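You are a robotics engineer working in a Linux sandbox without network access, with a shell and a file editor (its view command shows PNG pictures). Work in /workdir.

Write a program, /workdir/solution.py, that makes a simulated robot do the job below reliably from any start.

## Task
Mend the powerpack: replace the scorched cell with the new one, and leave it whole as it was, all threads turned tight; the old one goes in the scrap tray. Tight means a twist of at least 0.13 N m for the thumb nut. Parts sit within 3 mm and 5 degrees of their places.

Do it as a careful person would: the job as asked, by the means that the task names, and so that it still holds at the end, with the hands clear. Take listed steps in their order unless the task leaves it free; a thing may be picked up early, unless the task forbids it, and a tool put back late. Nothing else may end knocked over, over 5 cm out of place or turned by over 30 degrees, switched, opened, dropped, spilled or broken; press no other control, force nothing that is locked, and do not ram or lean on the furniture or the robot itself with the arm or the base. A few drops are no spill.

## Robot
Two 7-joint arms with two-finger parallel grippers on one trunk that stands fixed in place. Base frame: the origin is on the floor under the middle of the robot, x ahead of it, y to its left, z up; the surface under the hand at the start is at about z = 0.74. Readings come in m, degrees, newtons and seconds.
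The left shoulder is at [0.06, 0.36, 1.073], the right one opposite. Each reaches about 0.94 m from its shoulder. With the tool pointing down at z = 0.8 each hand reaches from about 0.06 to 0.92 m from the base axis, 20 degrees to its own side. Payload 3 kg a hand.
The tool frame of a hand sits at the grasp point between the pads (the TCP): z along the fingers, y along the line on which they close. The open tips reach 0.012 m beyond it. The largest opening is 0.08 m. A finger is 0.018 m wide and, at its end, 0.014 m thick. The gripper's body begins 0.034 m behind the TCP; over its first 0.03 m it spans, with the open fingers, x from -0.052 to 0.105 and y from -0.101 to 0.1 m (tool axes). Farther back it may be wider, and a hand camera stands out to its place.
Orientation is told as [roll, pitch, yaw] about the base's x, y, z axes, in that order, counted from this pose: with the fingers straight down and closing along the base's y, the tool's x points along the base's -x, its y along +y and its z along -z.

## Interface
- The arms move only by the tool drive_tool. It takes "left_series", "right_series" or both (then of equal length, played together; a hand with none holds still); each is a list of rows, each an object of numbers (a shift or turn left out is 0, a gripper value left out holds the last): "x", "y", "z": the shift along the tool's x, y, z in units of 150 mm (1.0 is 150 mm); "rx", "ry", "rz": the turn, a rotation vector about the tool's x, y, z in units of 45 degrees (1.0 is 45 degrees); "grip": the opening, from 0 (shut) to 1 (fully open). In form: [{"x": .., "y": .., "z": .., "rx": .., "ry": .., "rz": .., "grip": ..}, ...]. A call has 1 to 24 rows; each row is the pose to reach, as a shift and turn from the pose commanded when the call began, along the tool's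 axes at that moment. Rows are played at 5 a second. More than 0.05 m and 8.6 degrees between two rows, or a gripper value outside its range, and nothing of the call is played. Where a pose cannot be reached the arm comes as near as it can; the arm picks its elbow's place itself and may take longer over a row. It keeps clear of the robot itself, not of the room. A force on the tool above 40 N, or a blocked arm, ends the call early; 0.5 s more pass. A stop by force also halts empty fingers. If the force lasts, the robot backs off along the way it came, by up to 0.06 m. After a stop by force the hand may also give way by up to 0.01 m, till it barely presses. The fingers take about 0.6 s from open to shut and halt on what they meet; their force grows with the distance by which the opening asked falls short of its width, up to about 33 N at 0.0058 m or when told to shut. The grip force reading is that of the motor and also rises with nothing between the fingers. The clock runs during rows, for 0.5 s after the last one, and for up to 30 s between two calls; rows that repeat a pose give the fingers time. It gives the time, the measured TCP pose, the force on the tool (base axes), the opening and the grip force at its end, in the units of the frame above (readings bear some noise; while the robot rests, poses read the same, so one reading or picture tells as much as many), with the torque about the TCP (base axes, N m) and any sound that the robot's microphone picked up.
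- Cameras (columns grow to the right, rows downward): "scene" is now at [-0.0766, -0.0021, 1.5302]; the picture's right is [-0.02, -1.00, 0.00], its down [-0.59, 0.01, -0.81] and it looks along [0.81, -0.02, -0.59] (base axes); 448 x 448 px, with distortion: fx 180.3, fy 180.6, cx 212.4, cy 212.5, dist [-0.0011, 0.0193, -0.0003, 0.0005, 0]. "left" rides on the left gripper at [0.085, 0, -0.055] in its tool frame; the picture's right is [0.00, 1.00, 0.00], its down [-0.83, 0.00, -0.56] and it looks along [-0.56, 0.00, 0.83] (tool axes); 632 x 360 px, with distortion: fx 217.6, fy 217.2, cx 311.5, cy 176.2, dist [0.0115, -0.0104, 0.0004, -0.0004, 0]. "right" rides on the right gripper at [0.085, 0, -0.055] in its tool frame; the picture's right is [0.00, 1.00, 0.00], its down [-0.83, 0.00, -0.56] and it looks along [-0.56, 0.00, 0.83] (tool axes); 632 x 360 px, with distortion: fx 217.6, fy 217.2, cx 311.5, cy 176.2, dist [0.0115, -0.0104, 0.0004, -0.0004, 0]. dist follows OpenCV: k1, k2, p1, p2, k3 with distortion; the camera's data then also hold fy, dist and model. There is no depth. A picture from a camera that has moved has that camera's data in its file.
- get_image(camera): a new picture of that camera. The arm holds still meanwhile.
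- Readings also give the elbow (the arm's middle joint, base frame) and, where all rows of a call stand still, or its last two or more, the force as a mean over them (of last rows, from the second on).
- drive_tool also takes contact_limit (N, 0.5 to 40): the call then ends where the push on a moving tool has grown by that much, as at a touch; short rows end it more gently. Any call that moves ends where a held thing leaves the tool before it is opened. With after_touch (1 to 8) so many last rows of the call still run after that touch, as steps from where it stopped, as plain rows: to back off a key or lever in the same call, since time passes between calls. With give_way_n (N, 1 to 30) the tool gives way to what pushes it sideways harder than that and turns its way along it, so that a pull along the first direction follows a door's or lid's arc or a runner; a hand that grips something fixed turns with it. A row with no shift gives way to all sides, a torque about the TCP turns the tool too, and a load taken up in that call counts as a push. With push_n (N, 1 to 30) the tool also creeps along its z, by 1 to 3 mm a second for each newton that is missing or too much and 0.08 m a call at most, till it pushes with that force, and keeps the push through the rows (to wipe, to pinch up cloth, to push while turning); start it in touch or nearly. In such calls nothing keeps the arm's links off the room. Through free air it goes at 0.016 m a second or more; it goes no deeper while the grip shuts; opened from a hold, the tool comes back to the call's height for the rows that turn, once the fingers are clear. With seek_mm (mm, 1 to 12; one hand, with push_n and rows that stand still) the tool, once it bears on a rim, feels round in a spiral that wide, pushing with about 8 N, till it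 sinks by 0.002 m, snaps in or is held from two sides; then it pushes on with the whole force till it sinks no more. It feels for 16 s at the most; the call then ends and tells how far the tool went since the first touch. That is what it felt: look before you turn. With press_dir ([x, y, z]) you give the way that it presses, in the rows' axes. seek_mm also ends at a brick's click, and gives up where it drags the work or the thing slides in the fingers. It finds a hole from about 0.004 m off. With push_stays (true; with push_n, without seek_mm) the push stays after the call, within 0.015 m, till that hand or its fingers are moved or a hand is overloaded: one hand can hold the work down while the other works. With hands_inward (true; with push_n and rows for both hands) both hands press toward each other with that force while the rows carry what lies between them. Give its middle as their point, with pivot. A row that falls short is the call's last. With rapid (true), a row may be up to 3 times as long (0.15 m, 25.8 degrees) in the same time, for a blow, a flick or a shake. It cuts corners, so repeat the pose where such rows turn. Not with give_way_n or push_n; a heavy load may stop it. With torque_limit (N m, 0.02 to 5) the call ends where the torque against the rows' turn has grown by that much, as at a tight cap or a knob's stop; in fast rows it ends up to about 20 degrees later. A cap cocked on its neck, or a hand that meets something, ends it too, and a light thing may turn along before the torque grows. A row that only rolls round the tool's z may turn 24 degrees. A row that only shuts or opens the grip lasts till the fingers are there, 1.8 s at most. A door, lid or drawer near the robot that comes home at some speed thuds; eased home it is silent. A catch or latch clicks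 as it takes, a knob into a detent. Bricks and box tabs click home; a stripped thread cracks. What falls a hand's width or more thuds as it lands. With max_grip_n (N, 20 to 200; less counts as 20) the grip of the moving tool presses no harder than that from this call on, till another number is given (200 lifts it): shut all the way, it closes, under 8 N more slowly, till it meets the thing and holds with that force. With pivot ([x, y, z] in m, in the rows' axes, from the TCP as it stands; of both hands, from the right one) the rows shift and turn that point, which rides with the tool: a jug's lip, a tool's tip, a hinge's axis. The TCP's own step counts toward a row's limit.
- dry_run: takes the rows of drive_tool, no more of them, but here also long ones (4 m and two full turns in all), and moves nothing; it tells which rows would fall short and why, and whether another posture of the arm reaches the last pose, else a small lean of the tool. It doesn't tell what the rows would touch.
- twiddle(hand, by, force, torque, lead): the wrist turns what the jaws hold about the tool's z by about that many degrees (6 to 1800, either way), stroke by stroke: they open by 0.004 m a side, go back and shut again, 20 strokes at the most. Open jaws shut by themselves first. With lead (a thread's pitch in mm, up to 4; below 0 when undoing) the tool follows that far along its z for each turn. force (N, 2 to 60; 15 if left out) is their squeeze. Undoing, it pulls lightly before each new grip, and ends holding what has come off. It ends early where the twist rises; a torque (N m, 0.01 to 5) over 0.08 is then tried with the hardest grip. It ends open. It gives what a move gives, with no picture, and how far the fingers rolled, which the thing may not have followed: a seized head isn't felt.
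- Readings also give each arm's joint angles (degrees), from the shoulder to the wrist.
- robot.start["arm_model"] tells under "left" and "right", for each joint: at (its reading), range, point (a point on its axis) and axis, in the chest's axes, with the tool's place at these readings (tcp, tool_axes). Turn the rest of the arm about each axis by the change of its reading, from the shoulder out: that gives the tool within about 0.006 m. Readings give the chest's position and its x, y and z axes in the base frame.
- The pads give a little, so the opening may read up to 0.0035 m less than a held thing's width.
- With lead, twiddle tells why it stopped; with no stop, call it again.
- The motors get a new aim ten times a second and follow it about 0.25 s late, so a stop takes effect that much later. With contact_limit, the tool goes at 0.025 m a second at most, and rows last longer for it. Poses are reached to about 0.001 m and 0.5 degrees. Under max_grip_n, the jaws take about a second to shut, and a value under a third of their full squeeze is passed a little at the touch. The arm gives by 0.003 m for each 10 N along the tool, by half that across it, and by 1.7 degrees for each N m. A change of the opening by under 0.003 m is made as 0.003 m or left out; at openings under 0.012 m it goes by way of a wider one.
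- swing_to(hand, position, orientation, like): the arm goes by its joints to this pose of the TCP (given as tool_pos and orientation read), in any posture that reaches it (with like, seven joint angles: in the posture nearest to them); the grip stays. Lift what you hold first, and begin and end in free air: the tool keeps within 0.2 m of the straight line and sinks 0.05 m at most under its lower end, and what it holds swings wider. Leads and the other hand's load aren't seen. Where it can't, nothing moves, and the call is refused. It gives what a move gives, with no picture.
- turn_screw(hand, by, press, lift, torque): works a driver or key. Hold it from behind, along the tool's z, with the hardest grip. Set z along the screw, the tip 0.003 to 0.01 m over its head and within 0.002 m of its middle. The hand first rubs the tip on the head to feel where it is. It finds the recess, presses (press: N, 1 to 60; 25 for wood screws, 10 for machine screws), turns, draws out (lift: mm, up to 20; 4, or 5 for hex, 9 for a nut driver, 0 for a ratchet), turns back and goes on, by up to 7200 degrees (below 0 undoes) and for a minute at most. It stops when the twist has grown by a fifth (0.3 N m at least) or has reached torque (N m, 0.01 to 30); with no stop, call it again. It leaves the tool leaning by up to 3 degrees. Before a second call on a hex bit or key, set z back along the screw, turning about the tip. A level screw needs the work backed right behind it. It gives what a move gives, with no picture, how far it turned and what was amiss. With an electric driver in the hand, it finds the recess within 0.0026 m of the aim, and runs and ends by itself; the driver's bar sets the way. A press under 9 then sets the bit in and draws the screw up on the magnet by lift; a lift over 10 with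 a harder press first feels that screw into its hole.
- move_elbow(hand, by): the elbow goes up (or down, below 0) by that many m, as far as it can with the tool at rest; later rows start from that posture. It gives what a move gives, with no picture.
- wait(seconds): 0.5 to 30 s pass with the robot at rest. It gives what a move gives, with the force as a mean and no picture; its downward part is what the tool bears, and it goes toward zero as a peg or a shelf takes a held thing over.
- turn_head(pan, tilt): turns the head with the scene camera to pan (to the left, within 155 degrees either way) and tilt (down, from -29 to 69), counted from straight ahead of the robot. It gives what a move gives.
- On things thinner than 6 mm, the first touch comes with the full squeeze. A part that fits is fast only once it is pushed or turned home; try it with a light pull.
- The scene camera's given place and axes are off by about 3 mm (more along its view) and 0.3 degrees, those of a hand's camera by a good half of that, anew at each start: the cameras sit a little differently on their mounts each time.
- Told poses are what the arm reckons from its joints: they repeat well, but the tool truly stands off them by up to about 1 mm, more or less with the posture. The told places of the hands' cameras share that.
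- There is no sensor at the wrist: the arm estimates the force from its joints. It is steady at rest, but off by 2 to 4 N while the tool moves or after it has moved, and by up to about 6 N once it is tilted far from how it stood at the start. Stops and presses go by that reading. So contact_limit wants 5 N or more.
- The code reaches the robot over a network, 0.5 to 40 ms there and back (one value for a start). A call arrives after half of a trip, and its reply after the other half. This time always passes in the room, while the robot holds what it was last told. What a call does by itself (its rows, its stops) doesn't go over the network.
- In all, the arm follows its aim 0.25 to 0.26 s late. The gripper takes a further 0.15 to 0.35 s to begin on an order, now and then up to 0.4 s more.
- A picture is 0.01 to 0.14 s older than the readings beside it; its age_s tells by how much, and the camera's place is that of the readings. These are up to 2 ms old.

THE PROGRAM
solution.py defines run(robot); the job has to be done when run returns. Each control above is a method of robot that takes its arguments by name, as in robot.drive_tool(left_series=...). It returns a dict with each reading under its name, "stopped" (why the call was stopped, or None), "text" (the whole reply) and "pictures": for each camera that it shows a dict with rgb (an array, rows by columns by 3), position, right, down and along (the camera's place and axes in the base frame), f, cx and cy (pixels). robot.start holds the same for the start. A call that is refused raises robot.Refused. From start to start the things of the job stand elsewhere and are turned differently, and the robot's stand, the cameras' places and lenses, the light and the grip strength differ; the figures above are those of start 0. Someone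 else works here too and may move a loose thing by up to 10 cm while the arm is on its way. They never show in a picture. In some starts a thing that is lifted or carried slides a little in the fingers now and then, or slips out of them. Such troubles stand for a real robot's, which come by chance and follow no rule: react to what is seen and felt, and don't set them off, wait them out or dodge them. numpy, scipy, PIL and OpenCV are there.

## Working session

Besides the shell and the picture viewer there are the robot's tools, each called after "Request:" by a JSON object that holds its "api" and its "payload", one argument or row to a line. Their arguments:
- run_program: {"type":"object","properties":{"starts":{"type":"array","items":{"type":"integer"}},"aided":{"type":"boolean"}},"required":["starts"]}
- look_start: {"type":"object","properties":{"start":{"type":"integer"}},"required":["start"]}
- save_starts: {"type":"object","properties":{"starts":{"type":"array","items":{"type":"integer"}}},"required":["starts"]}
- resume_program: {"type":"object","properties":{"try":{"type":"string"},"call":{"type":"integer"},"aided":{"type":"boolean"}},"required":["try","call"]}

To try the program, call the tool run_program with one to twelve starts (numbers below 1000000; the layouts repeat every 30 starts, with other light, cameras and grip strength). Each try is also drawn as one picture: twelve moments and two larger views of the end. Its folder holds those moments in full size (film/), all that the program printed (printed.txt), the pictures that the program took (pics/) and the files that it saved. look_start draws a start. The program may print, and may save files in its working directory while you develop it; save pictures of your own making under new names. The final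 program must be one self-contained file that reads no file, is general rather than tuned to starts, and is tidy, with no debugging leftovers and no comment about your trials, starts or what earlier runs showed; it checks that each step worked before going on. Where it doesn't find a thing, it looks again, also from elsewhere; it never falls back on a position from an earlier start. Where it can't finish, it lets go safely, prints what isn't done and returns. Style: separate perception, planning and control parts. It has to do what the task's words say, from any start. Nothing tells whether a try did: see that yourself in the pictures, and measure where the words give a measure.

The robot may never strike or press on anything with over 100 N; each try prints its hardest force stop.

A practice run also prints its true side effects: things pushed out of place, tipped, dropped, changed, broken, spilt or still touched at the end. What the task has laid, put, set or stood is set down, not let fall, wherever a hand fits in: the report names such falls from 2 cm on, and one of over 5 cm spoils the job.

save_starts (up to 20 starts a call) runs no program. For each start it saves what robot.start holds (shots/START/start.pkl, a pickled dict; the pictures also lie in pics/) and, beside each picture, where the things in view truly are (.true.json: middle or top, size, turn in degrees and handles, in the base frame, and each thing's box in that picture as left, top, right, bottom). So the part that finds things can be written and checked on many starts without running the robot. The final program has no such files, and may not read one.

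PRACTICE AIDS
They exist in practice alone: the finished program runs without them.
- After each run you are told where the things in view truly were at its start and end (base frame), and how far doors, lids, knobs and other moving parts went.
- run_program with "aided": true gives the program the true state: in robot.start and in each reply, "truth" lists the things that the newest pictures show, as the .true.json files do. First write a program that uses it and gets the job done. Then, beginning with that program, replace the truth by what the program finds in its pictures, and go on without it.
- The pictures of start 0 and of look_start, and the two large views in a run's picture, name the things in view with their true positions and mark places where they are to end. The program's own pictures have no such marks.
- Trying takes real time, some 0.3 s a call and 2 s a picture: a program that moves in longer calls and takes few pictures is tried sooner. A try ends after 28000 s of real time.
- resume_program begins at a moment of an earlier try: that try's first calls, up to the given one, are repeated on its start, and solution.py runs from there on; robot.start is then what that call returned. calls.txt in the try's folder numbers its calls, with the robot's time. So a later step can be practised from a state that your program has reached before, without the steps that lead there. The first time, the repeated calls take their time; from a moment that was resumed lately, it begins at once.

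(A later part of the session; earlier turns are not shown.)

Request:
{"api": "run_program", "payload": {
  "starts": [74,82,76,79,64,100,101,102,103,105,106,108],
  "aided": true
}}

```text
start 74: the program ran to its end; ended at 1119 s after 447 calls; force stops 0; side effects: none; picture: runs/054_start74/film.png
truly, at the start (base frame, m): cell frame middle [0.563, -0.045, 0.81], turned -90.0 degrees; contact lid middle [0.563, -0.045, 0.822], turned -90.0 degrees; new cell middle [0.666, -0.006, 0.773], turned 140.0 degrees; thumb nut middle [0.563, 0.018, 0.836], turned -90.0 degrees; thumb nut middle [0.563, -0.108, 0.836], turned -90.0 degrees; scrap tray top [0.48, -0.031, 0.744], turned -173.0 degrees; orange keycap middle [0.594, 0.192, 0.745], turned -90.0 degrees; grey keycap middle [0.646, 0.192, 0.745], turned -97.0 degrees; grey keycap middle [0.594, 0.24, 0.745], turned -90.0 degrees; orange keycap middle [0.646, 0.24, 0.745], turned -97.0 degrees; cell stand middle [0.563, 0.105, 0.751], turned -90.0 degrees; swab tube middle [0.47, -0.294, 0.785], turned -90.0 degrees; teal keycap middle [0.593, 0.288, 0.745], turned -83.0 degrees; teal keycap middle [0.646, 0.288, 0.745], turned -83.0 degrees; black knob middle [0.725, 0.255, 0.748], turned -90.0 degrees; red lens brush middle [0.38, -0.312, 0.788], turned -90.0 degrees
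truly, at the end (base frame, m): cell frame middle [0.563, -0.046, 0.81], turned -89.0 degrees; contact lid middle [0.519, -0.046, 0.764], turned -88.0 degrees; battery cell middle [0.563, -0.012, 0.781], turned -90.0 degrees; battery cell middle [0.563, -0.035, 0.781], turned -90.0 degrees; new cell middle [0.563, -0.057, 0.781], turned -28.0 degrees; battery cell middle [0.563, -0.079, 0.781], turned -88.0 degrees; thumb nut middle [0.4, 0.084, 0.746], turned 1.0 degrees; thumb nut middle [0.392, -0.12, 0.746], turned 13.0 degrees; scorched cell middle [0.462, -0.027, 0.764], turned -103.0 degrees; scrap tray top [0.469, -0.031, 0.744], turned -176.0 degrees; screen spray middle [0.39, -0.444, 0.795], turned -90.0 degrees; air blower middle [0.385, -0.377, 0.798], turned -90.0 degrees; putty pot middle [0.475, -0.417, 0.769], turned -90.0 degrees; red lens brush middle [0.38, -0.312, 0.788], turned -90.0 degrees; lens fluid bottle middle [0.48, -0.347, 0.774], turned -90.0 degrees; swab tube middle [0.47, -0.294, 0.785], turned -90.0 degrees
While trying to put the new cell in: the new cell has left the fingers.
While trying to put the new cell on a free place: the new cell lay where the fingers could not grip it.
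While trying to put the new cell on a free place: the new cell lay where the fingers could not grip it.
While trying to put the new cell on a free place: the new cell lay where the fingers could not grip it.
While trying to put the lid back: the lid has left the fingers.
While trying to put the lid on a free place: the lid lay where the fingers could not grip it.
While trying to put the lid on a free place: the lid lay where the fingers could not grip it.
While trying to put the lid on a free place: the lid lay where the fingers could not grip it.
While trying to put the lid on a free place: the lid lay where the fingers could not grip it.
While trying to put the lid on a free place: the lid lay where the fingers could not grip it.
While trying to put the lid on a free place: the lid lay where the fingers could not grip it.
While trying to put the lid on a free place: the lid lay where the fingers could not grip it.
While trying to put the lid on a free place: the lid lay where the fingers could not grip it.
Stopped: too many tries to put the lid on a free place.
Not done: put the lid on a free place; put the lid back; screw the first thumb nut on; screw the second thumb nut on; turn the first thumb nut down; turn the second thumb nut down; tighten the first thumb nut; tighten the second thumb nut; see that the scorched cell is still in the tray.

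start 82: the program ran to its end; ended at 769 s after 243 calls; force stops 0; side effects: none; picture: runs/054_start82/film.png
truly, at the start (base frame, m): cell frame middle [0.563, -0.095, 0.81], turned -90.0 degrees; contact lid middle [0.563, -0.095, 0.822], turned -90.0 degrees; battery cell middle [0.563, -0.061, 0.781], turned -90.0 degrees; battery cell middle [0.563, -0.084, 0.781], turned -90.0 degrees; new cell middle [0.491, 0.012, 0.773], turned -101.0 degrees; battery cell middle [0.563, -0.129, 0.781], turned -90.0 degrees; thumb nut middle [0.563, -0.032, 0.836], turned -90.0 degrees; thumb nut middle [0.563, -0.158, 0.836], turned -90.0 degrees; scorched cell middle [0.563, -0.106, 0.781], turned -90.0 degrees; scrap tray top [0.467, -0.108, 0.744], turned 98.0 degrees; swab tube middle [0.47, -0.344, 0.785], turned -90.0 degrees; red lens brush middle [0.38, -0.362, 0.788], turned -90.0 degrees; grey keycap middle [0.594, 0.19, 0.745], turned -90.0 degrees; lens fluid bottle middle [0.48, -0.397, 0.774], turned -90.0 degrees; orange keycap middle [0.594, 0.142, 0.745], turned -90.0 degrees; teal keycap middle [0.594, 0.238, 0.745], turned -83.0 degrees
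truly, at the end (base frame, m): cell frame middle [0.52, -0.027, 0.759], turned -85.0 degrees; contact lid middle [0.365, 0.112, 0.747], turned -90.0 degrees; battery cell middle [0.562, -0.061, 0.781], turned -90.0 degrees; battery cell middle [0.562, -0.084, 0.781], turned -90.0 degrees; new cell middle [0.451, 0.028, 0.749], turned 91.0 degrees; battery cell middle [0.563, -0.129, 0.781], turned -90.0 degrees; thumb nut middle [0.361, -0.033, 0.746], turned 0.0 degrees; thumb nut middle [0.396, -0.211, 0.746], turned -56.0 degrees; scorched cell middle [0.562, -0.106, 0.781], turned -90.0 degrees; scrap tray top [0.464, -0.108, 0.744], turned 98.0 degrees; screen spray middle [0.39, -0.494, 0.795], turned -90.0 degrees; air blower middle [0.385, -0.427, 0.798], turned -90.0 degrees; red lens brush middle [0.38, -0.362, 0.788], turned -90.0 degrees; putty pot middle [0.475, -0.467, 0.769], turned -90.0 degrees; lens fluid bottle middle [0.48, -0.397, 0.774], turned -90.0 degrees; swab tube middle [0.47, -0.344, 0.785], turned -90.0 degrees
While trying to take the frame off: the frame has left the fingers.
While trying to put the frame on a free place: the frame lay where the fingers could not grip it.
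While trying to put the frame on a free place: the frame lay where the fingers could not grip it.
While trying to put the frame on a free place: the frame lay where the fingers could not grip it.
While trying to put the frame on a free place: the frame lay where the fingers could not grip it.
While trying to put the frame on a free place: the frame lay where the fingers could not grip it.
While trying to put the frame on a free place: the frame lay where the fingers could not grip it.
While trying to put the frame on a free place: the frame lay where the fingers could not grip it.
While trying to put the frame on a free place: the frame lay where the fingers could not grip it.
Stopped: too many tries to put the frame on a free place.
Not done: put the frame on a free place; put the scorched cell in the tray; put the new cell in; put the frame back; put the lid back; screw the first thumb nut on; screw the second thumb nut on; turn the first thumb nut down; turn the second thumb nut down; tighten the first thumb nut; tighten the second thumb nut; see that the scorched cell is still in the tray.

start 76: the program ran to its end; ended at 1680 s after 593 calls; force stops 1, the hardest at 40 N; side effects: none; picture: runs/054_start76/film.png
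truly, at the start (base frame, m): cell frame middle [0.513, -0.045, 0.81], turned -90.0 degrees; contact lid middle [0.513, -0.045, 0.822], turned -90.0 degrees; new cell middle [0.438, 0.028, 0.773], turned 106.0 degrees; thumb nut middle [0.513, 0.018, 0.836], turned -90.0 degrees; thumb nut middle [0.513, -0.108, 0.836], turned -90.0 degrees; scrap tray top [0.468, -0.194, 0.744], turned 60.0 degrees; swab tube middle [0.42, -0.294, 0.785], turned -90.0 degrees; orange keycap middle [0.544, 0.192, 0.745], turned -90.0 degrees; lens fluid bottle middle [0.43, -0.347, 0.774], turned -90.0 degrees; grey keycap middle [0.544, 0.24, 0.745], turned -90.0 degrees; grey keycap middle [0.596, 0.192, 0.745], turned -97.0 degrees; cell stand middle [0.513, 0.105, 0.751], turned -90.0 degrees; orange keycap middle [0.596, 0.24, 0.745], turned -97.0 degrees; teal keycap middle [0.543, 0.288, 0.745], turned -83.0 degrees; putty pot middle [0.425, -0.417, 0.769], turned -90.0 degrees; cleaning caddy middle [0.433, -0.372, 0.752], turned -90.0 degrees
truly, at the end (base frame, m): cell frame middle [0.512, -0.046, 0.81], turned -89.0 degrees; contact lid middle [0.512, -0.046, 0.822], turned -89.0 degrees; battery cell middle [0.511, -0.012, 0.781], turned -89.0 degrees; battery cell middle [0.512, -0.034, 0.781], turned -89.0 degrees; new cell middle [0.512, -0.057, 0.781], turned 59.0 degrees; battery cell middle [0.513, -0.079, 0.781], turned -89.0 degrees; thumb nut middle [0.511, 0.018, 0.836], turned -96.0 degrees; thumb nut middle [0.513, -0.108, 0.836], turned -48.0 degrees; scorched cell middle [0.469, -0.194, 0.777], turned -91.0 degrees; scrap tray top [0.468, -0.194, 0.744], turned 60.0 degrees; screen spray middle [0.34, -0.444, 0.795], turned -90.0 degrees; air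 blower middle [0.335, -0.377, 0.798], turned -90.0 degrees; putty pot middle [0.425, -0.417, 0.769], turned -90.0 degrees; red lens brush middle [0.33, -0.312, 0.788], turned -90.0 degrees; lens fluid bottle middle [0.43, -0.347, 0.774], turned -90.0 degrees; swab tube middle [0.42, -0.294, 0.785], turned -90.0 degrees
While trying to take the first thumb nut off: the thumb nut has left the fingers.
While trying to put the lid back: the lid has left the fingers.
While trying to put the lid on a free place: the lid lay where the fingers could not grip it.
While trying to put the lid back: the lid has left the fingers.
While trying to put the lid back: the fingers did not get the lid.
While trying to put the lid back: the lid has left the fingers.
The powerpack is mended.

start 79: the program ran to its end; ended at 1628 s after 573 calls; force stops 0; side effects: none; picture: runs/054_start79/film.png
truly, at the start (base frame, m): cell frame middle [0.563, 0.105, 0.81], turned -90.0 degrees; contact lid middle [0.563, 0.105, 0.822], turned -90.0 degrees; battery cell middle [0.563, 0.139, 0.781], turned -90.0 degrees; battery cell middle [0.563, 0.116, 0.781], turned -90.0 degrees; new cell middle [0.662, 0.259, 0.773], turned -54.0 degrees; battery cell middle [0.563, 0.071, 0.781], turned -90.0 degrees; thumb nut middle [0.563, 0.168, 0.836], turned -90.0 degrees; thumb nut middle [0.563, 0.042, 0.836], turned -90.0 degrees; scorched cell middle [0.563, 0.094, 0.781], turned -90.0 degrees; scrap tray top [0.542, -0.041, 0.744], turned -66.0 degrees; swab tube middle [0.47, -0.144, 0.785], turned -90.0 degrees; red lens brush middle [0.38, -0.162, 0.788], turned -90.0 degrees; scrap tray middle [0.542, -0.041, 0.752], turned -66.0 degrees; lens fluid bottle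 middle [0.48, -0.197, 0.774], turned -90.0 degrees; orange keycap middle [0.593, 0.342, 0.745], turned -90.0 degrees; cell stand middle [0.563, 0.255, 0.751], turned -90.0 degrees
truly, at the end (base frame, m): cell frame middle [0.561, 0.105, 0.81], turned -90.0 degrees; contact lid middle [0.56, 0.105, 0.822], turned -90.0 degrees; battery cell middle [0.56, 0.139, 0.781], turned -90.0 degrees; battery cell middle [0.56, 0.116, 0.781], turned -90.0 degrees; new cell middle [0.56, 0.094, 0.781], turned -71.0 degrees; battery cell middle [0.561, 0.071, 0.781], turned -90.0 degrees; thumb nut middle [0.561, 0.168, 0.836], turned -13.0 degrees; thumb nut middle [0.561, 0.042, 0.836], turned 156.0 degrees; scorched cell middle [0.543, -0.04, 0.777], turned -90.0 degrees; scrap tray top [0.542, -0.041, 0.744], turned -66.0 degrees; screen spray middle [0.39, -0.294, 0.795], turned -90.0 degrees; putty pot middle [0.475, -0.267, 0.769], turned -90.0 degrees; air blower middle [0.385, -0.227, 0.798], turned -90.0 degrees; keypad base middle [0.595, 0.59, 0.755], turned -90.0 degrees
While trying to take the second thumb nut off: the thumb nut has left the fingers.
While trying to take the lid off: the lid has left the fingers.
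While trying to put the new cell in: the new cell has left the fingers.
The powerpack is mended.

start 64: the program ran to its end; ended at 1367 s after 420 calls; force stops 0; side effects: none; picture: runs/054_start64/film.png
truly, at the start (base frame, m): cell frame middle [0.613, 0.005, 0.81], turned -90.0 degrees; contact lid middle [0.613, 0.005, 0.822], turned -90.0 degrees; battery cell middle [0.613, 0.039, 0.781], turned -90.0 degrees; battery cell middle [0.613, 0.016, 0.781], turned -90.0 degrees; new cell middle [0.448, 0.121, 0.773], turned 37.0 degrees; battery cell middle [0.613, -0.029, 0.781], turned -90.0 degrees; thumb nut middle [0.613, 0.068, 0.836], turned -90.0 degrees; thumb nut middle [0.613, -0.058, 0.836], turned -90.0 degrees; scorched cell middle [0.613, -0.006, 0.781], turned -90.0 degrees; scrap tray top [0.614, -0.144, 0.744], turned -107.0 degrees; swab tube middle [0.52, -0.244, 0.785], turned -90.0 degrees; red lens brush middle [0.43, -0.262, 0.788], turned -90.0 degrees; cell stand middle [0.613, 0.155, 0.751], turned -90.0 degrees; orange keycap middle [0.644, 0.242, 0.745], turned -90.0 degrees; grey keycap middle [0.644, 0.29, 0.745], turned -90.0 degrees; lens fluid bottle middle [0.53, -0.297, 0.774], turned -90.0 degrees
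truly, at the end (base frame, m): cell frame middle [0.613, 0.005, 0.81], turned -92.0 degrees; contact lid middle [0.613, 0.005, 0.822], turned -91.0 degrees; battery cell middle [0.614, 0.039, 0.781], turned -91.0 degrees; battery cell middle [0.613, 0.016, 0.781], turned -91.0 degrees; new cell middle [0.613, -0.007, 0.781], turned 36.0 degrees; battery cell middle [0.612, -0.029, 0.781], turned -91.0 degrees; thumb nut middle [0.614, 0.068, 0.836], turned -57.0 degrees; thumb nut middle [0.612, -0.058, 0.836], turned -168.0 degrees; scorched cell middle [0.614, -0.142, 0.777], turned -91.0 degrees; scrap tray top [0.614, -0.144, 0.744], turned -107.0 degrees; screen spray middle [0.44, -0.394, 0.795], turned -90.0 degrees; air blower middle [0.435, -0.327, 0.798], turned -90.0 degrees; putty pot middle [0.525, -0.367, 0.769], turned -90.0 degrees; red lens brush middle [0.43, -0.262, 0.788], turned -90.0 degrees; lens fluid bottle middle [0.53, -0.297, 0.774], turned -90.0 degrees; swab tube middle [0.52, -0.244, 0.785], turned -90.0 degrees
While trying to take the lid off: the lid has left the fingers.
While trying to take the lid off: the lid has left the fingers.
While trying to see how the work stands: the lid has left the fingers.
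The powerpack is mended.

start 100: the program ran to its end; ended at 1500 s after 500 calls; force stops 0; side effects: none; picture: runs/054_start100/film.png
truly, at the start (base frame, m): cell frame middle [0.513, 0.005, 0.81], turned -90.0 degrees; contact lid middle [0.513, 0.005, 0.822], turned -90.0 degrees; new cell middle [0.418, 0.023, 0.773], turned 156.0 degrees; thumb nut middle [0.513, 0.068, 0.836], turned -90.0 degrees; thumb nut middle [0.513, -0.058, 0.836], turned -90.0 degrees; scrap tray top [0.535, -0.145, 0.744], turned -90.0 degrees; grey keycap middle [0.596, 0.242, 0.745], turned -97.0 degrees; cell stand middle [0.513, 0.155, 0.751], turned -90.0 degrees; orange keycap middle [0.544, 0.242, 0.745], turned -90.0 degrees; swab tube middle [0.42, -0.244, 0.785], turned -90.0 degrees; orange keycap middle [0.596, 0.29, 0.745], turned -97.0 degrees; grey keycap middle [0.544, 0.29, 0.745], turned -90.0 degrees; lens fluid bottle middle [0.43, -0.297, 0.774], turned -90.0 degrees; black knob middle [0.675, 0.305, 0.748], turned -90.0 degrees; teal keycap middle [0.596, 0.338, 0.745], turned -83.0 degrees; teal keycap middle [0.544, 0.338, 0.745], turned -83.0 degrees
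truly, at the end (base frame, m): cell frame middle [0.512, 0.005, 0.81], turned -89.0 degrees; contact lid middle [0.512, 0.004, 0.822], turned -89.0 degrees; battery cell middle [0.512, 0.038, 0.781], turned -90.0 degrees; battery cell middle [0.512, 0.016, 0.781], turned -90.0 degrees; new cell middle [0.512, -0.006, 0.781], turned 157.0 degrees; battery cell middle [0.512, -0.029, 0.781], turned -90.0 degrees; thumb nut middle [0.511, 0.068, 0.836], turned 102.0 degrees; thumb nut middle [0.513, -0.058, 0.836], turned -38.0 degrees; scorched cell middle [0.534, -0.144, 0.777], turned -69.0 degrees; scrap tray top [0.535, -0.145, 0.744], turned -90.0 degrees; screen spray middle [0.34, -0.394, 0.795], turned -90.0 degrees; putty pot middle [0.425, -0.367, 0.769], turned -90.0 degrees; air blower middle [0.335, -0.327, 0.798], turned -90.0 degrees; red lens brush middle [0.33, -0.262, 0.788], turned -90.0 degrees; lens fluid bottle middle [0.43, -0.297, 0.774], turned -90.0 degrees; swab tube middle [0.42, -0.244, 0.785], turned -90.0 degrees
While trying to take the first thumb nut off: the thumb nut has left the fingers.
While trying to take the frame off: the frame has left the fingers.
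While trying to put the scorched cell in the tray: the scorched cell has left the fingers.
While trying to put the frame back: the fingers met something on the way down.
The powerpack is mended.

start 101: the program ran to its end; ended at 1538 s after 522 calls; force stops 0; side effects: none; picture: runs/054_start101/film.png
truly, at the start (base frame, m): contact lid middle [0.563, 0.055, 0.822], turned -90.0 degrees; new cell middle [0.5, -0.029, 0.773], turned -102.0 degrees; thumb nut middle [0.563, 0.118, 0.836], turned -90.0 degrees; thumb nut middle [0.563, -0.008, 0.836], turned -90.0 degrees; scrap tray top [0.585, -0.095, 0.744], turned -90.0 degrees; grey keycap middle [0.646, 0.292, 0.745], turned -97.0 degrees; cell stand middle [0.563, 0.205, 0.751], turned -90.0 degrees; orange keycap middle [0.594, 0.292, 0.745], turned -90.0 degrees; swab tube middle [0.47, -0.194, 0.785], turned -90.0 degrees; orange keycap middle [0.646, 0.34, 0.745], turned -97.0 degrees; grey keycap middle [0.594, 0.34, 0.745], turned -90.0 degrees; lens fluid bottle middle [0.48, -0.247, 0.774], turned -90.0 degrees; black knob middle [0.725, 0.355, 0.748], turned -90.0 degrees; teal keycap middle [0.646, 0.388, 0.745], turned -83.0 degrees; teal keycap middle [0.594, 0.388, 0.745], turned -83.0 degrees; red lens brush middle [0.38, -0.212, 0.788], turned -90.0 degrees
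truly, at the end (base frame, m): cell frame middle [0.562, 0.054, 0.81], turned -90.0 degrees; contact lid middle [0.562, 0.054, 0.822], turned -90.0 degrees; battery cell middle [0.563, 0.088, 0.781], turned -91.0 degrees; battery cell middle [0.562, 0.066, 0.781], turned -91.0 degrees; new cell middle [0.562, 0.043, 0.781], turned 168.0 degrees; battery cell middle [0.562, 0.021, 0.781], turned -91.0 degrees; thumb nut middle [0.563, 0.117, 0.836], turned -79.0 degrees; thumb nut middle [0.562, -0.009, 0.836], turned -71.0 degrees; scorched cell middle [0.585, -0.093, 0.777], turned -90.0 degrees; scrap tray top [0.585, -0.095, 0.744], turned -90.0 degrees; screen spray middle [0.39, -0.344, 0.795], turned -90.0 degrees; air blower middle [0.385, -0.277, 0.798], turned -90.0 degrees; putty pot middle [0.475, -0.317, 0.769], turned -90.0 degrees; red lens brush middle [0.38, -0.212, 0.788], turned -90.0 degrees; keypad base middle [0.595, 0.54, 0.755], turned -90.0 degrees; lens fluid bottle middle [0.48, -0.247, 0.774], turned -90.0 degrees
While trying to take the first thumb nut off: the thumb nut has left the fingers.
While trying to take the lid off: the lid has left the fingers.
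While trying to put the new cell in: the new cell has left the fingers.
The powerpack is mended.

start 102: the program ran to its end; ended at 1374 s after 427 calls; force stops 0; side effects: none; picture: runs/054_start102/film.png
truly, at the start (base frame, m): cell frame middle [0.563, -0.045, 0.81], turned -90.0 degrees; contact lid middle [0.563, -0.045, 0.822], turned -90.0 degrees; new cell middle [0.555, 0.188, 0.773], turned 158.0 degrees; thumb nut middle [0.563, 0.018, 0.836], turned -90.0 degrees; thumb nut middle [0.563, -0.108, 0.836], turned -90.0 degrees; scrap tray top [0.656, -0.09, 0.744], turned -8.0 degrees; swab tube middle [0.47, -0.294, 0.785], turned -90.0 degrees; red lens brush middle [0.38, -0.312, 0.788], turned -90.0 degrees; lens fluid bottle middle [0.48, -0.347, 0.774], turned -90.0 degrees; teal keycap middle [0.593, 0.288, 0.745], turned -83.0 degrees; powerpack base middle [0.563, -0.045, 0.79], turned -90.0 degrees; grey keycap middle [0.594, 0.24, 0.745], turned -90.0 degrees; cleaning caddy middle [0.483, -0.372, 0.752], turned -90.0 degrees; air blower middle [0.385, -0.377, 0.798], turned -90.0 degrees; teal keycap middle [0.646, 0.288, 0.745], turned -83.0 degrees; putty pot middle [0.475, -0.417, 0.769], turned -90.0 degrees
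truly, at the end (base frame, m): cell frame middle [0.563, -0.046, 0.81], turned -90.0 degrees; contact lid middle [0.563, -0.046, 0.822], turned -90.0 degrees; battery cell middle [0.563, -0.012, 0.781], turned -90.0 degrees; battery cell middle [0.563, -0.035, 0.781], turned -91.0 degrees; new cell middle [0.563, -0.057, 0.781], turned 158.0 degrees; battery cell middle [0.563, -0.08, 0.781], turned -90.0 degrees; thumb nut middle [0.563, 0.017, 0.836], turned -77.0 degrees; thumb nut middle [0.563, -0.109, 0.836], turned 65.0 degrees; scorched cell middle [0.656, -0.088, 0.777], turned -90.0 degrees; scrap tray top [0.656, -0.09, 0.744], turned -8.0 degrees; screen spray middle [0.39, -0.444, 0.795], turned -90.0 degrees; air blower middle [0.385, -0.377, 0.798], turned -90.0 degrees; putty pot middle [0.475, -0.417, 0.769], turned -90.0 degrees; red lens brush middle [0.38, -0.312, 0.788], turned -90.0 degrees; lens fluid bottle middle [0.48, -0.347, 0.774], turned -90.0 degrees; swab tube middle [0.47, -0.294, 0.785], turned -90.0 degrees
While trying to take the second thumb nut off: the thumb nut has left the fingers.
While trying to take the lid off: the lid has left the fingers.
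While trying to put the scorched cell in the tray: the scorched cell has left the fingers.
The powerpack is mended.

start 103: the program ran to its end; ended at 2372 s after 967 calls; force stops 0; side effects: bp nut0 on the floor; picture: runs/054_start103/film.png
truly, at the start (base frame, m): contact lid middle [0.513, 0.005, 0.822], turned -90.0 degrees; new cell middle [0.589, 0.152, 0.773], turned -136.0 degrees; thumb nut middle [0.513, 0.068, 0.836], turned -90.0 degrees; thumb nut middle [0.513, -0.058, 0.836], turned -90.0 degrees; scrap tray top [0.535, -0.145, 0.744], turned -90.0 degrees; swab tube middle [0.42, -0.244, 0.785], turned -90.0 degrees; scrap tray middle [0.535, -0.145, 0.752], turned -90.0 degrees; lens fluid bottle middle [0.43, -0.297, 0.774], turned -90.0 degrees; grey keycap middle [0.596, 0.242, 0.745], turned -97.0 degrees; orange keycap middle [0.544, 0.242, 0.745], turned -90.0 degrees; orange keycap middle [0.596, 0.29, 0.745], turned -97.0 degrees; cell stand middle [0.513, 0.155, 0.751], turned -90.0 degrees; grey keycap middle [0.544, 0.29, 0.745], turned -90.0 degrees; cleaning caddy middle [0.433, -0.322, 0.752], turned -90.0 degrees; black knob middle [0.675, 0.305, 0.748], turned -90.0 degrees; powerpack base middle [0.513, 0.005, 0.79], turned -90.0 degrees
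truly, at the end (base frame, m): cell frame middle [0.404, 0.26, 0.744], turned 4.0 degrees; contact lid middle [0.373, 0.104, 0.747], turned -85.0 degrees; battery cell middle [0.511, 0.039, 0.781], turned -91.0 degrees; battery cell middle [0.51, 0.017, 0.781], turned -92.0 degrees; new cell middle [0.589, 0.152, 0.773], turned -136.0 degrees; battery cell middle [0.509, -0.028, 0.781], turned -92.0 degrees; scorched cell middle [0.509, -0.006, 0.781], turned -92.0 degrees; scrap tray top [0.535, -0.145, 0.744], turned -90.0 degrees; powerpack base middle [0.51, 0.005, 0.79], turned -92.0 degrees; cell stand middle [0.513, 0.155, 0.751], turned -90.0 degrees; orange keycap middle [0.544, 0.242, 0.745], turned -90.0 degrees; grey keycap middle [0.596, 0.242, 0.745], turned -97.0 degrees; grey keycap middle [0.544, 0.29, 0.745], turned -90.0 degrees; powerpack leaflet middle [0.832, 0.023, 0.873], turned -81.0 degrees; orange keycap middle [0.596, 0.29, 0.745], turned -97.0 degrees; scrap tray middle [0.535, -0.145, 0.752], turned -90.0 degrees
thumb nut has left the fingers.
While trying to take the lid off: the lid has left the fingers.
While trying to take the lid off: the lid has left the fingers.
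While trying to put the frame on a free place: the frame lay where the fingers could not grip it.
While trying to put the thumb nut on a free place: the thumb nut lay where the fingers could not grip it.
While trying to put the thumb nut on a free place: the thumb nut lay where the fingers could not grip it.
While trying to put the lid on a free place: the lid lay where the fingers could not grip it.
While trying to put the thumb nut on a free place: the thumb nut is not seen in one place.
While trying to put the thumb nut on a free place: the thumb nut lay where the fingers could not grip it.
While trying to put the thumb nut on a free place: the thumb nut lay where the fingers could not grip it.
While trying to put the thumb nut on a free place: the thumb nut lay where the fingers could not grip it.
While trying to see how the work stands: the right hand did not get to its place (out of reach).
While trying to see how the work stands: the right hand did not get to its place (out of reach).
While trying to see how the work stands: the right hand did not get to its place (out of reach).
While trying to see how the work stands: the right hand did not get to its place (out of reach).
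While trying to see how the work stands: the right hand did not get to its place (out of reach).
While trying to see how the work stands: the right hand did not get to its place (out of reach).
While trying to see how the work stands: the right hand did not get to its place (out of reach).
While trying to see how the work stands: the right hand did not get to its place (out of reach).
While trying to see how the work stands: the right hand did not get to its place (out of reach).
Stopped: too many tries to see how the work stands.
While clearing the hands: the right hand did not get to its place (out of reach).
While clearing the hands: the right hand did not get to its place (out of reach).
While clearing the hands: the right hand did not get to its place (out of reach).
Not done: find the thumb nut; put the scorched cell in the tray; put the new cell in; put the frame back; put the lid back; screw the first thumb nut on; screw the second thumb nut on; turn the first thumb nut down; turn the second thumb nut down; tighten the first thumb nut; tighten the second thumb nut; see that the scorched cell is still in the tray.

start 105: the program ran to its end; ended at 1766 s after 673 calls; force stops 0; side effects: none; picture: runs/054_start105/film.png
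truly, at the start (base frame, m): contact lid middle [0.563, -0.095, 0.822], turned -90.0 degrees; new cell middle [0.5, -0.096, 0.773], turned 167.0 degrees; thumb nut middle [0.563, -0.032, 0.836], turned -90.0 degrees; thumb nut middle [0.563, -0.158, 0.836], turned -90.0 degrees; scrap tray top [0.585, -0.245, 0.744], turned -90.0 degrees; swab tube middle [0.47, -0.344, 0.785], turned -90.0 degrees; lens fluid bottle middle [0.48, -0.397, 0.774], turned -90.0 degrees; orange keycap middle [0.594, 0.142, 0.745], turned -90.0 degrees; scrap tray middle [0.585, -0.245, 0.752], turned -90.0 degrees; grey keycap middle [0.594, 0.19, 0.745], turned -90.0 degrees; cleaning caddy middle [0.483, -0.422, 0.752], turned -90.0 degrees; teal keycap middle [0.594, 0.238, 0.745], turned -83.0 degrees; cell stand middle [0.563, 0.055, 0.751], turned -90.0 degrees; grey keycap middle [0.646, 0.142, 0.745], turned -97.0 degrees; orange keycap middle [0.646, 0.19, 0.745], turned -97.0 degrees; putty pot middle [0.475, -0.467, 0.769], turned -90.0 degrees
truly, at the end (base frame, m): cell frame middle [0.563, -0.096, 0.81], turned 91.0 degrees; contact lid middle [0.563, -0.095, 0.822], turned -89.0 degrees; battery cell middle [0.563, -0.062, 0.781], turned -90.0 degrees; battery cell middle [0.563, -0.084, 0.781], turned -89.0 degrees; new cell middle [0.563, -0.107, 0.781], turned -162.0 degrees; battery cell middle [0.564, -0.129, 0.781], turned -90.0 degrees; thumb nut middle [0.563, -0.032, 0.836], turned -105.0 degrees; thumb nut middle [0.564, -0.158, 0.836], turned -99.0 degrees; scorched cell middle [0.585, -0.241, 0.777], turned -90.0 degrees; scrap tray top [0.585, -0.245, 0.744], turned -90.0 degrees; screen spray middle [0.39, -0.494, 0.795], turned -90.0 degrees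; air blower middle [0.385, -0.427, 0.798], turned -90.0 degrees; red lens brush middle [0.38, -0.362, 0.788], turned -90.0 degrees; putty pot middle [0.475, -0.467, 0.769], turned -90.0 degrees; lens fluid bottle middle [0.48, -0.397, 0.774], turned -90.0 degrees; swab tube middle [0.47, -0.344, 0.785], turned -90.0 degrees
While trying to take the second thumb nut off: the thumb nut has left the fingers.
While trying to take the frame off: the frame has left the fingers.
While trying to put the frame on a free place: the frame has left the fingers.
While trying to put the frame back: the frame has left the fingers.
While trying to put the frame back: the frame has left the fingers.
While trying to put the frame back: the fingers did not get the frame.
The powerpack is mended.

start 106: the program ran to its end; ended at 1355 s after 395 calls; force stops 0; side effects: none; picture: runs/054_start106/film.png
truly, at the start (base frame, m): cell frame middle [0.513, -0.045, 0.81], turned -90.0 degrees; contact lid middle [0.513, -0.045, 0.822], turned -90.0 degrees; new cell middle [0.438, 0.028, 0.773], turned 106.0 degrees; thumb nut middle [0.513, 0.018, 0.836], turned -90.0 degrees; thumb nut middle [0.513, -0.108, 0.836], turned -90.0 degrees; scrap tray top [0.468, -0.194, 0.744], turned 60.0 degrees; swab tube middle [0.42, -0.294, 0.785], turned -90.0 degrees; lens fluid bottle middle [0.43, -0.347, 0.774], turned -90.0 degrees; red lens brush middle [0.33, -0.312, 0.788], turned -90.0 degrees; scrap tray middle [0.468, -0.194, 0.752], turned 60.0 degrees; cleaning caddy middle [0.433, -0.372, 0.752], turned -90.0 degrees; air blower middle [0.335, -0.377, 0.798], turned -90.0 degrees; putty pot middle [0.425, -0.417, 0.769], turned -90.0 degrees;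 orange keycap middle [0.596, 0.24, 0.745], turned -97.0 degrees; teal keycap middle [0.596, 0.288, 0.745], turned -83.0 degrees; black knob middle [0.675, 0.255, 0.748], turned -90.0 degrees
truly, at the end (base frame, m): cell frame middle [0.513, -0.046, 0.81], turned -91.0 degrees; contact lid middle [0.513, -0.046, 0.822], turned -91.0 degrees; battery cell middle [0.513, -0.012, 0.781], turned -91.0 degrees; battery cell middle [0.513, -0.035, 0.781], turned -91.0 degrees; new cell middle [0.513, -0.057, 0.781], turned 60.0 degrees; battery cell middle [0.512, -0.08, 0.781], turned -91.0 degrees; thumb nut middle [0.514, 0.017, 0.836], turned 160.0 degrees; thumb nut middle [0.512, -0.109, 0.836], turned -110.0 degrees; scorched cell middle [0.469, -0.193, 0.777], turned -90.0 degrees; scrap tray top [0.468, -0.194, 0.744], turned 60.0 degrees; screen spray middle [0.34, -0.444, 0.795], turned -90.0 degrees; air blower middle [0.335, -0.377, 0.798], turned -90.0 degrees; putty pot middle [0.425, -0.417, 0.769], turned -90.0 degrees; red lens brush middle [0.33, -0.312, 0.788], turned -90.0 degrees; lens fluid bottle middle [0.43, -0.347, 0.774], turned -90.0 degrees; swab tube middle [0.42, -0.294, 0.785], turned -90.0 degrees
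While trying to take the first thumb nut off: the thumb nut has left the fingers.
While trying to take the lid off: the lid has left the fingers.
While trying to take the lid off: the lid has left the fingers.
The powerpack is mended.

start 108: the program ran to its end; ended at 1518 s after 499 calls; force stops 0; side effects: none; picture: runs/054_start108/film.png
truly, at the start (base frame, m): cell frame middle [0.513, 0.055, 0.81], turned -90.0 degrees; contact lid middle [0.513, 0.055, 0.822], turned -90.0 degrees; battery cell middle [0.513, 0.089, 0.781], turned -90.0 degrees; battery cell middle [0.513, 0.066, 0.781], turned -90.0 degrees; new cell middle [0.637, 0.163, 0.773], turned 169.0 degrees; battery cell middle [0.513, 0.021, 0.781], turned -90.0 degrees; thumb nut middle [0.513, 0.118, 0.836], turned -90.0 degrees; thumb nut middle [0.513, -0.008, 0.836], turned -90.0 degrees; scorched cell middle [0.513, 0.044, 0.781], turned -90.0 degrees; scrap tray top [0.535, -0.095, 0.744], turned -90.0 degrees; swab tube middle [0.42, -0.194, 0.785], turned -90.0 degrees; cell stand middle [0.513, 0.205, 0.751], turned -90.0 degrees; scrap tray middle [0.535, -0.095, 0.752], turned -90.0 degrees; lens fluid bottle middle [0.43, -0.247, 0.774], turned -90.0 degrees; orange keycap middle [0.543, 0.292, 0.745], turned -90.0 degrees; grey keycap middle [0.543, 0.34, 0.745], turned -90.0 degrees
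truly, at the end (base frame, m): cell frame middle [0.513, 0.056, 0.81], turned -90.0 degrees; contact lid middle [0.514, 0.056, 0.822], turned -90.0 degrees; battery cell middle [0.514, 0.09, 0.781], turned -90.0 degrees; battery cell middle [0.514, 0.067, 0.781], turned -90.0 degrees; new cell middle [0.513, 0.045, 0.781], turned 168.0 degrees; battery cell middle [0.513, 0.022, 0.781], turned -90.0 degrees; thumb nut middle [0.514, 0.119, 0.836], turned -66.0 degrees; thumb nut middle [0.513, -0.007, 0.836], turned -132.0 degrees; scorched cell middle [0.536, -0.093, 0.777], turned -90.0 degrees; scrap tray top [0.535, -0.095, 0.744], turned -90.0 degrees; screen spray middle [0.34, -0.344, 0.795], turned -90.0 degrees; putty pot middle [0.425, -0.317, 0.769], turned -90.0 degrees; air blower middle [0.335, -0.277, 0.798], turned -90.0 degrees; keypad base middle [0.545, 0.54, 0.755], turned -90.0 degrees; lens fluid bottle middle [0.43, -0.247, 0.774], turned -90.0 degrees; red lens brush middle [0.33, -0.212, 0.788], turned -90.0 degrees
While trying to take the first thumb nut off: the thumb nut has left the fingers.
While trying to put the new cell in: the new cell has left the fingers.
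While trying to put the frame back: the right hand did not get to its place (the held thing left the tool).
The powerpack is mended.
```

```bash
cd /workdir; ls; ls runs | tail -20; wc -l src/*.py; cat mk.sh
```

```text
__pycache__
brief.sh
dev
mk.sh
mont.py
old
pics
runs
shots
solution.py
src
start0
tab.py
v
053_start76
053_start78
053_start79
053_start80
053_start81
053_start82
053_start84
053_start85
054_start100
054_start101
054_start102
054_start103
054_start105
054_start106
054_start108
054_start64
054_start74
054_start76
054_start79
054_start82
   20 src/00_head.py
  415 src/10_geometry.py
  327 src/20_percept.py
  305 src/30_plan.py
  194 src/40_control.py
  591 src/50_job.py
 1852 total
#!/bin/sh
cd /workdir; cat src/*.py > solution.py
[ "$1" = dev ] && cat dev/hook.py $2 >> solution.py
python3 -m py_compile solution.py && wc -l solution.py
```

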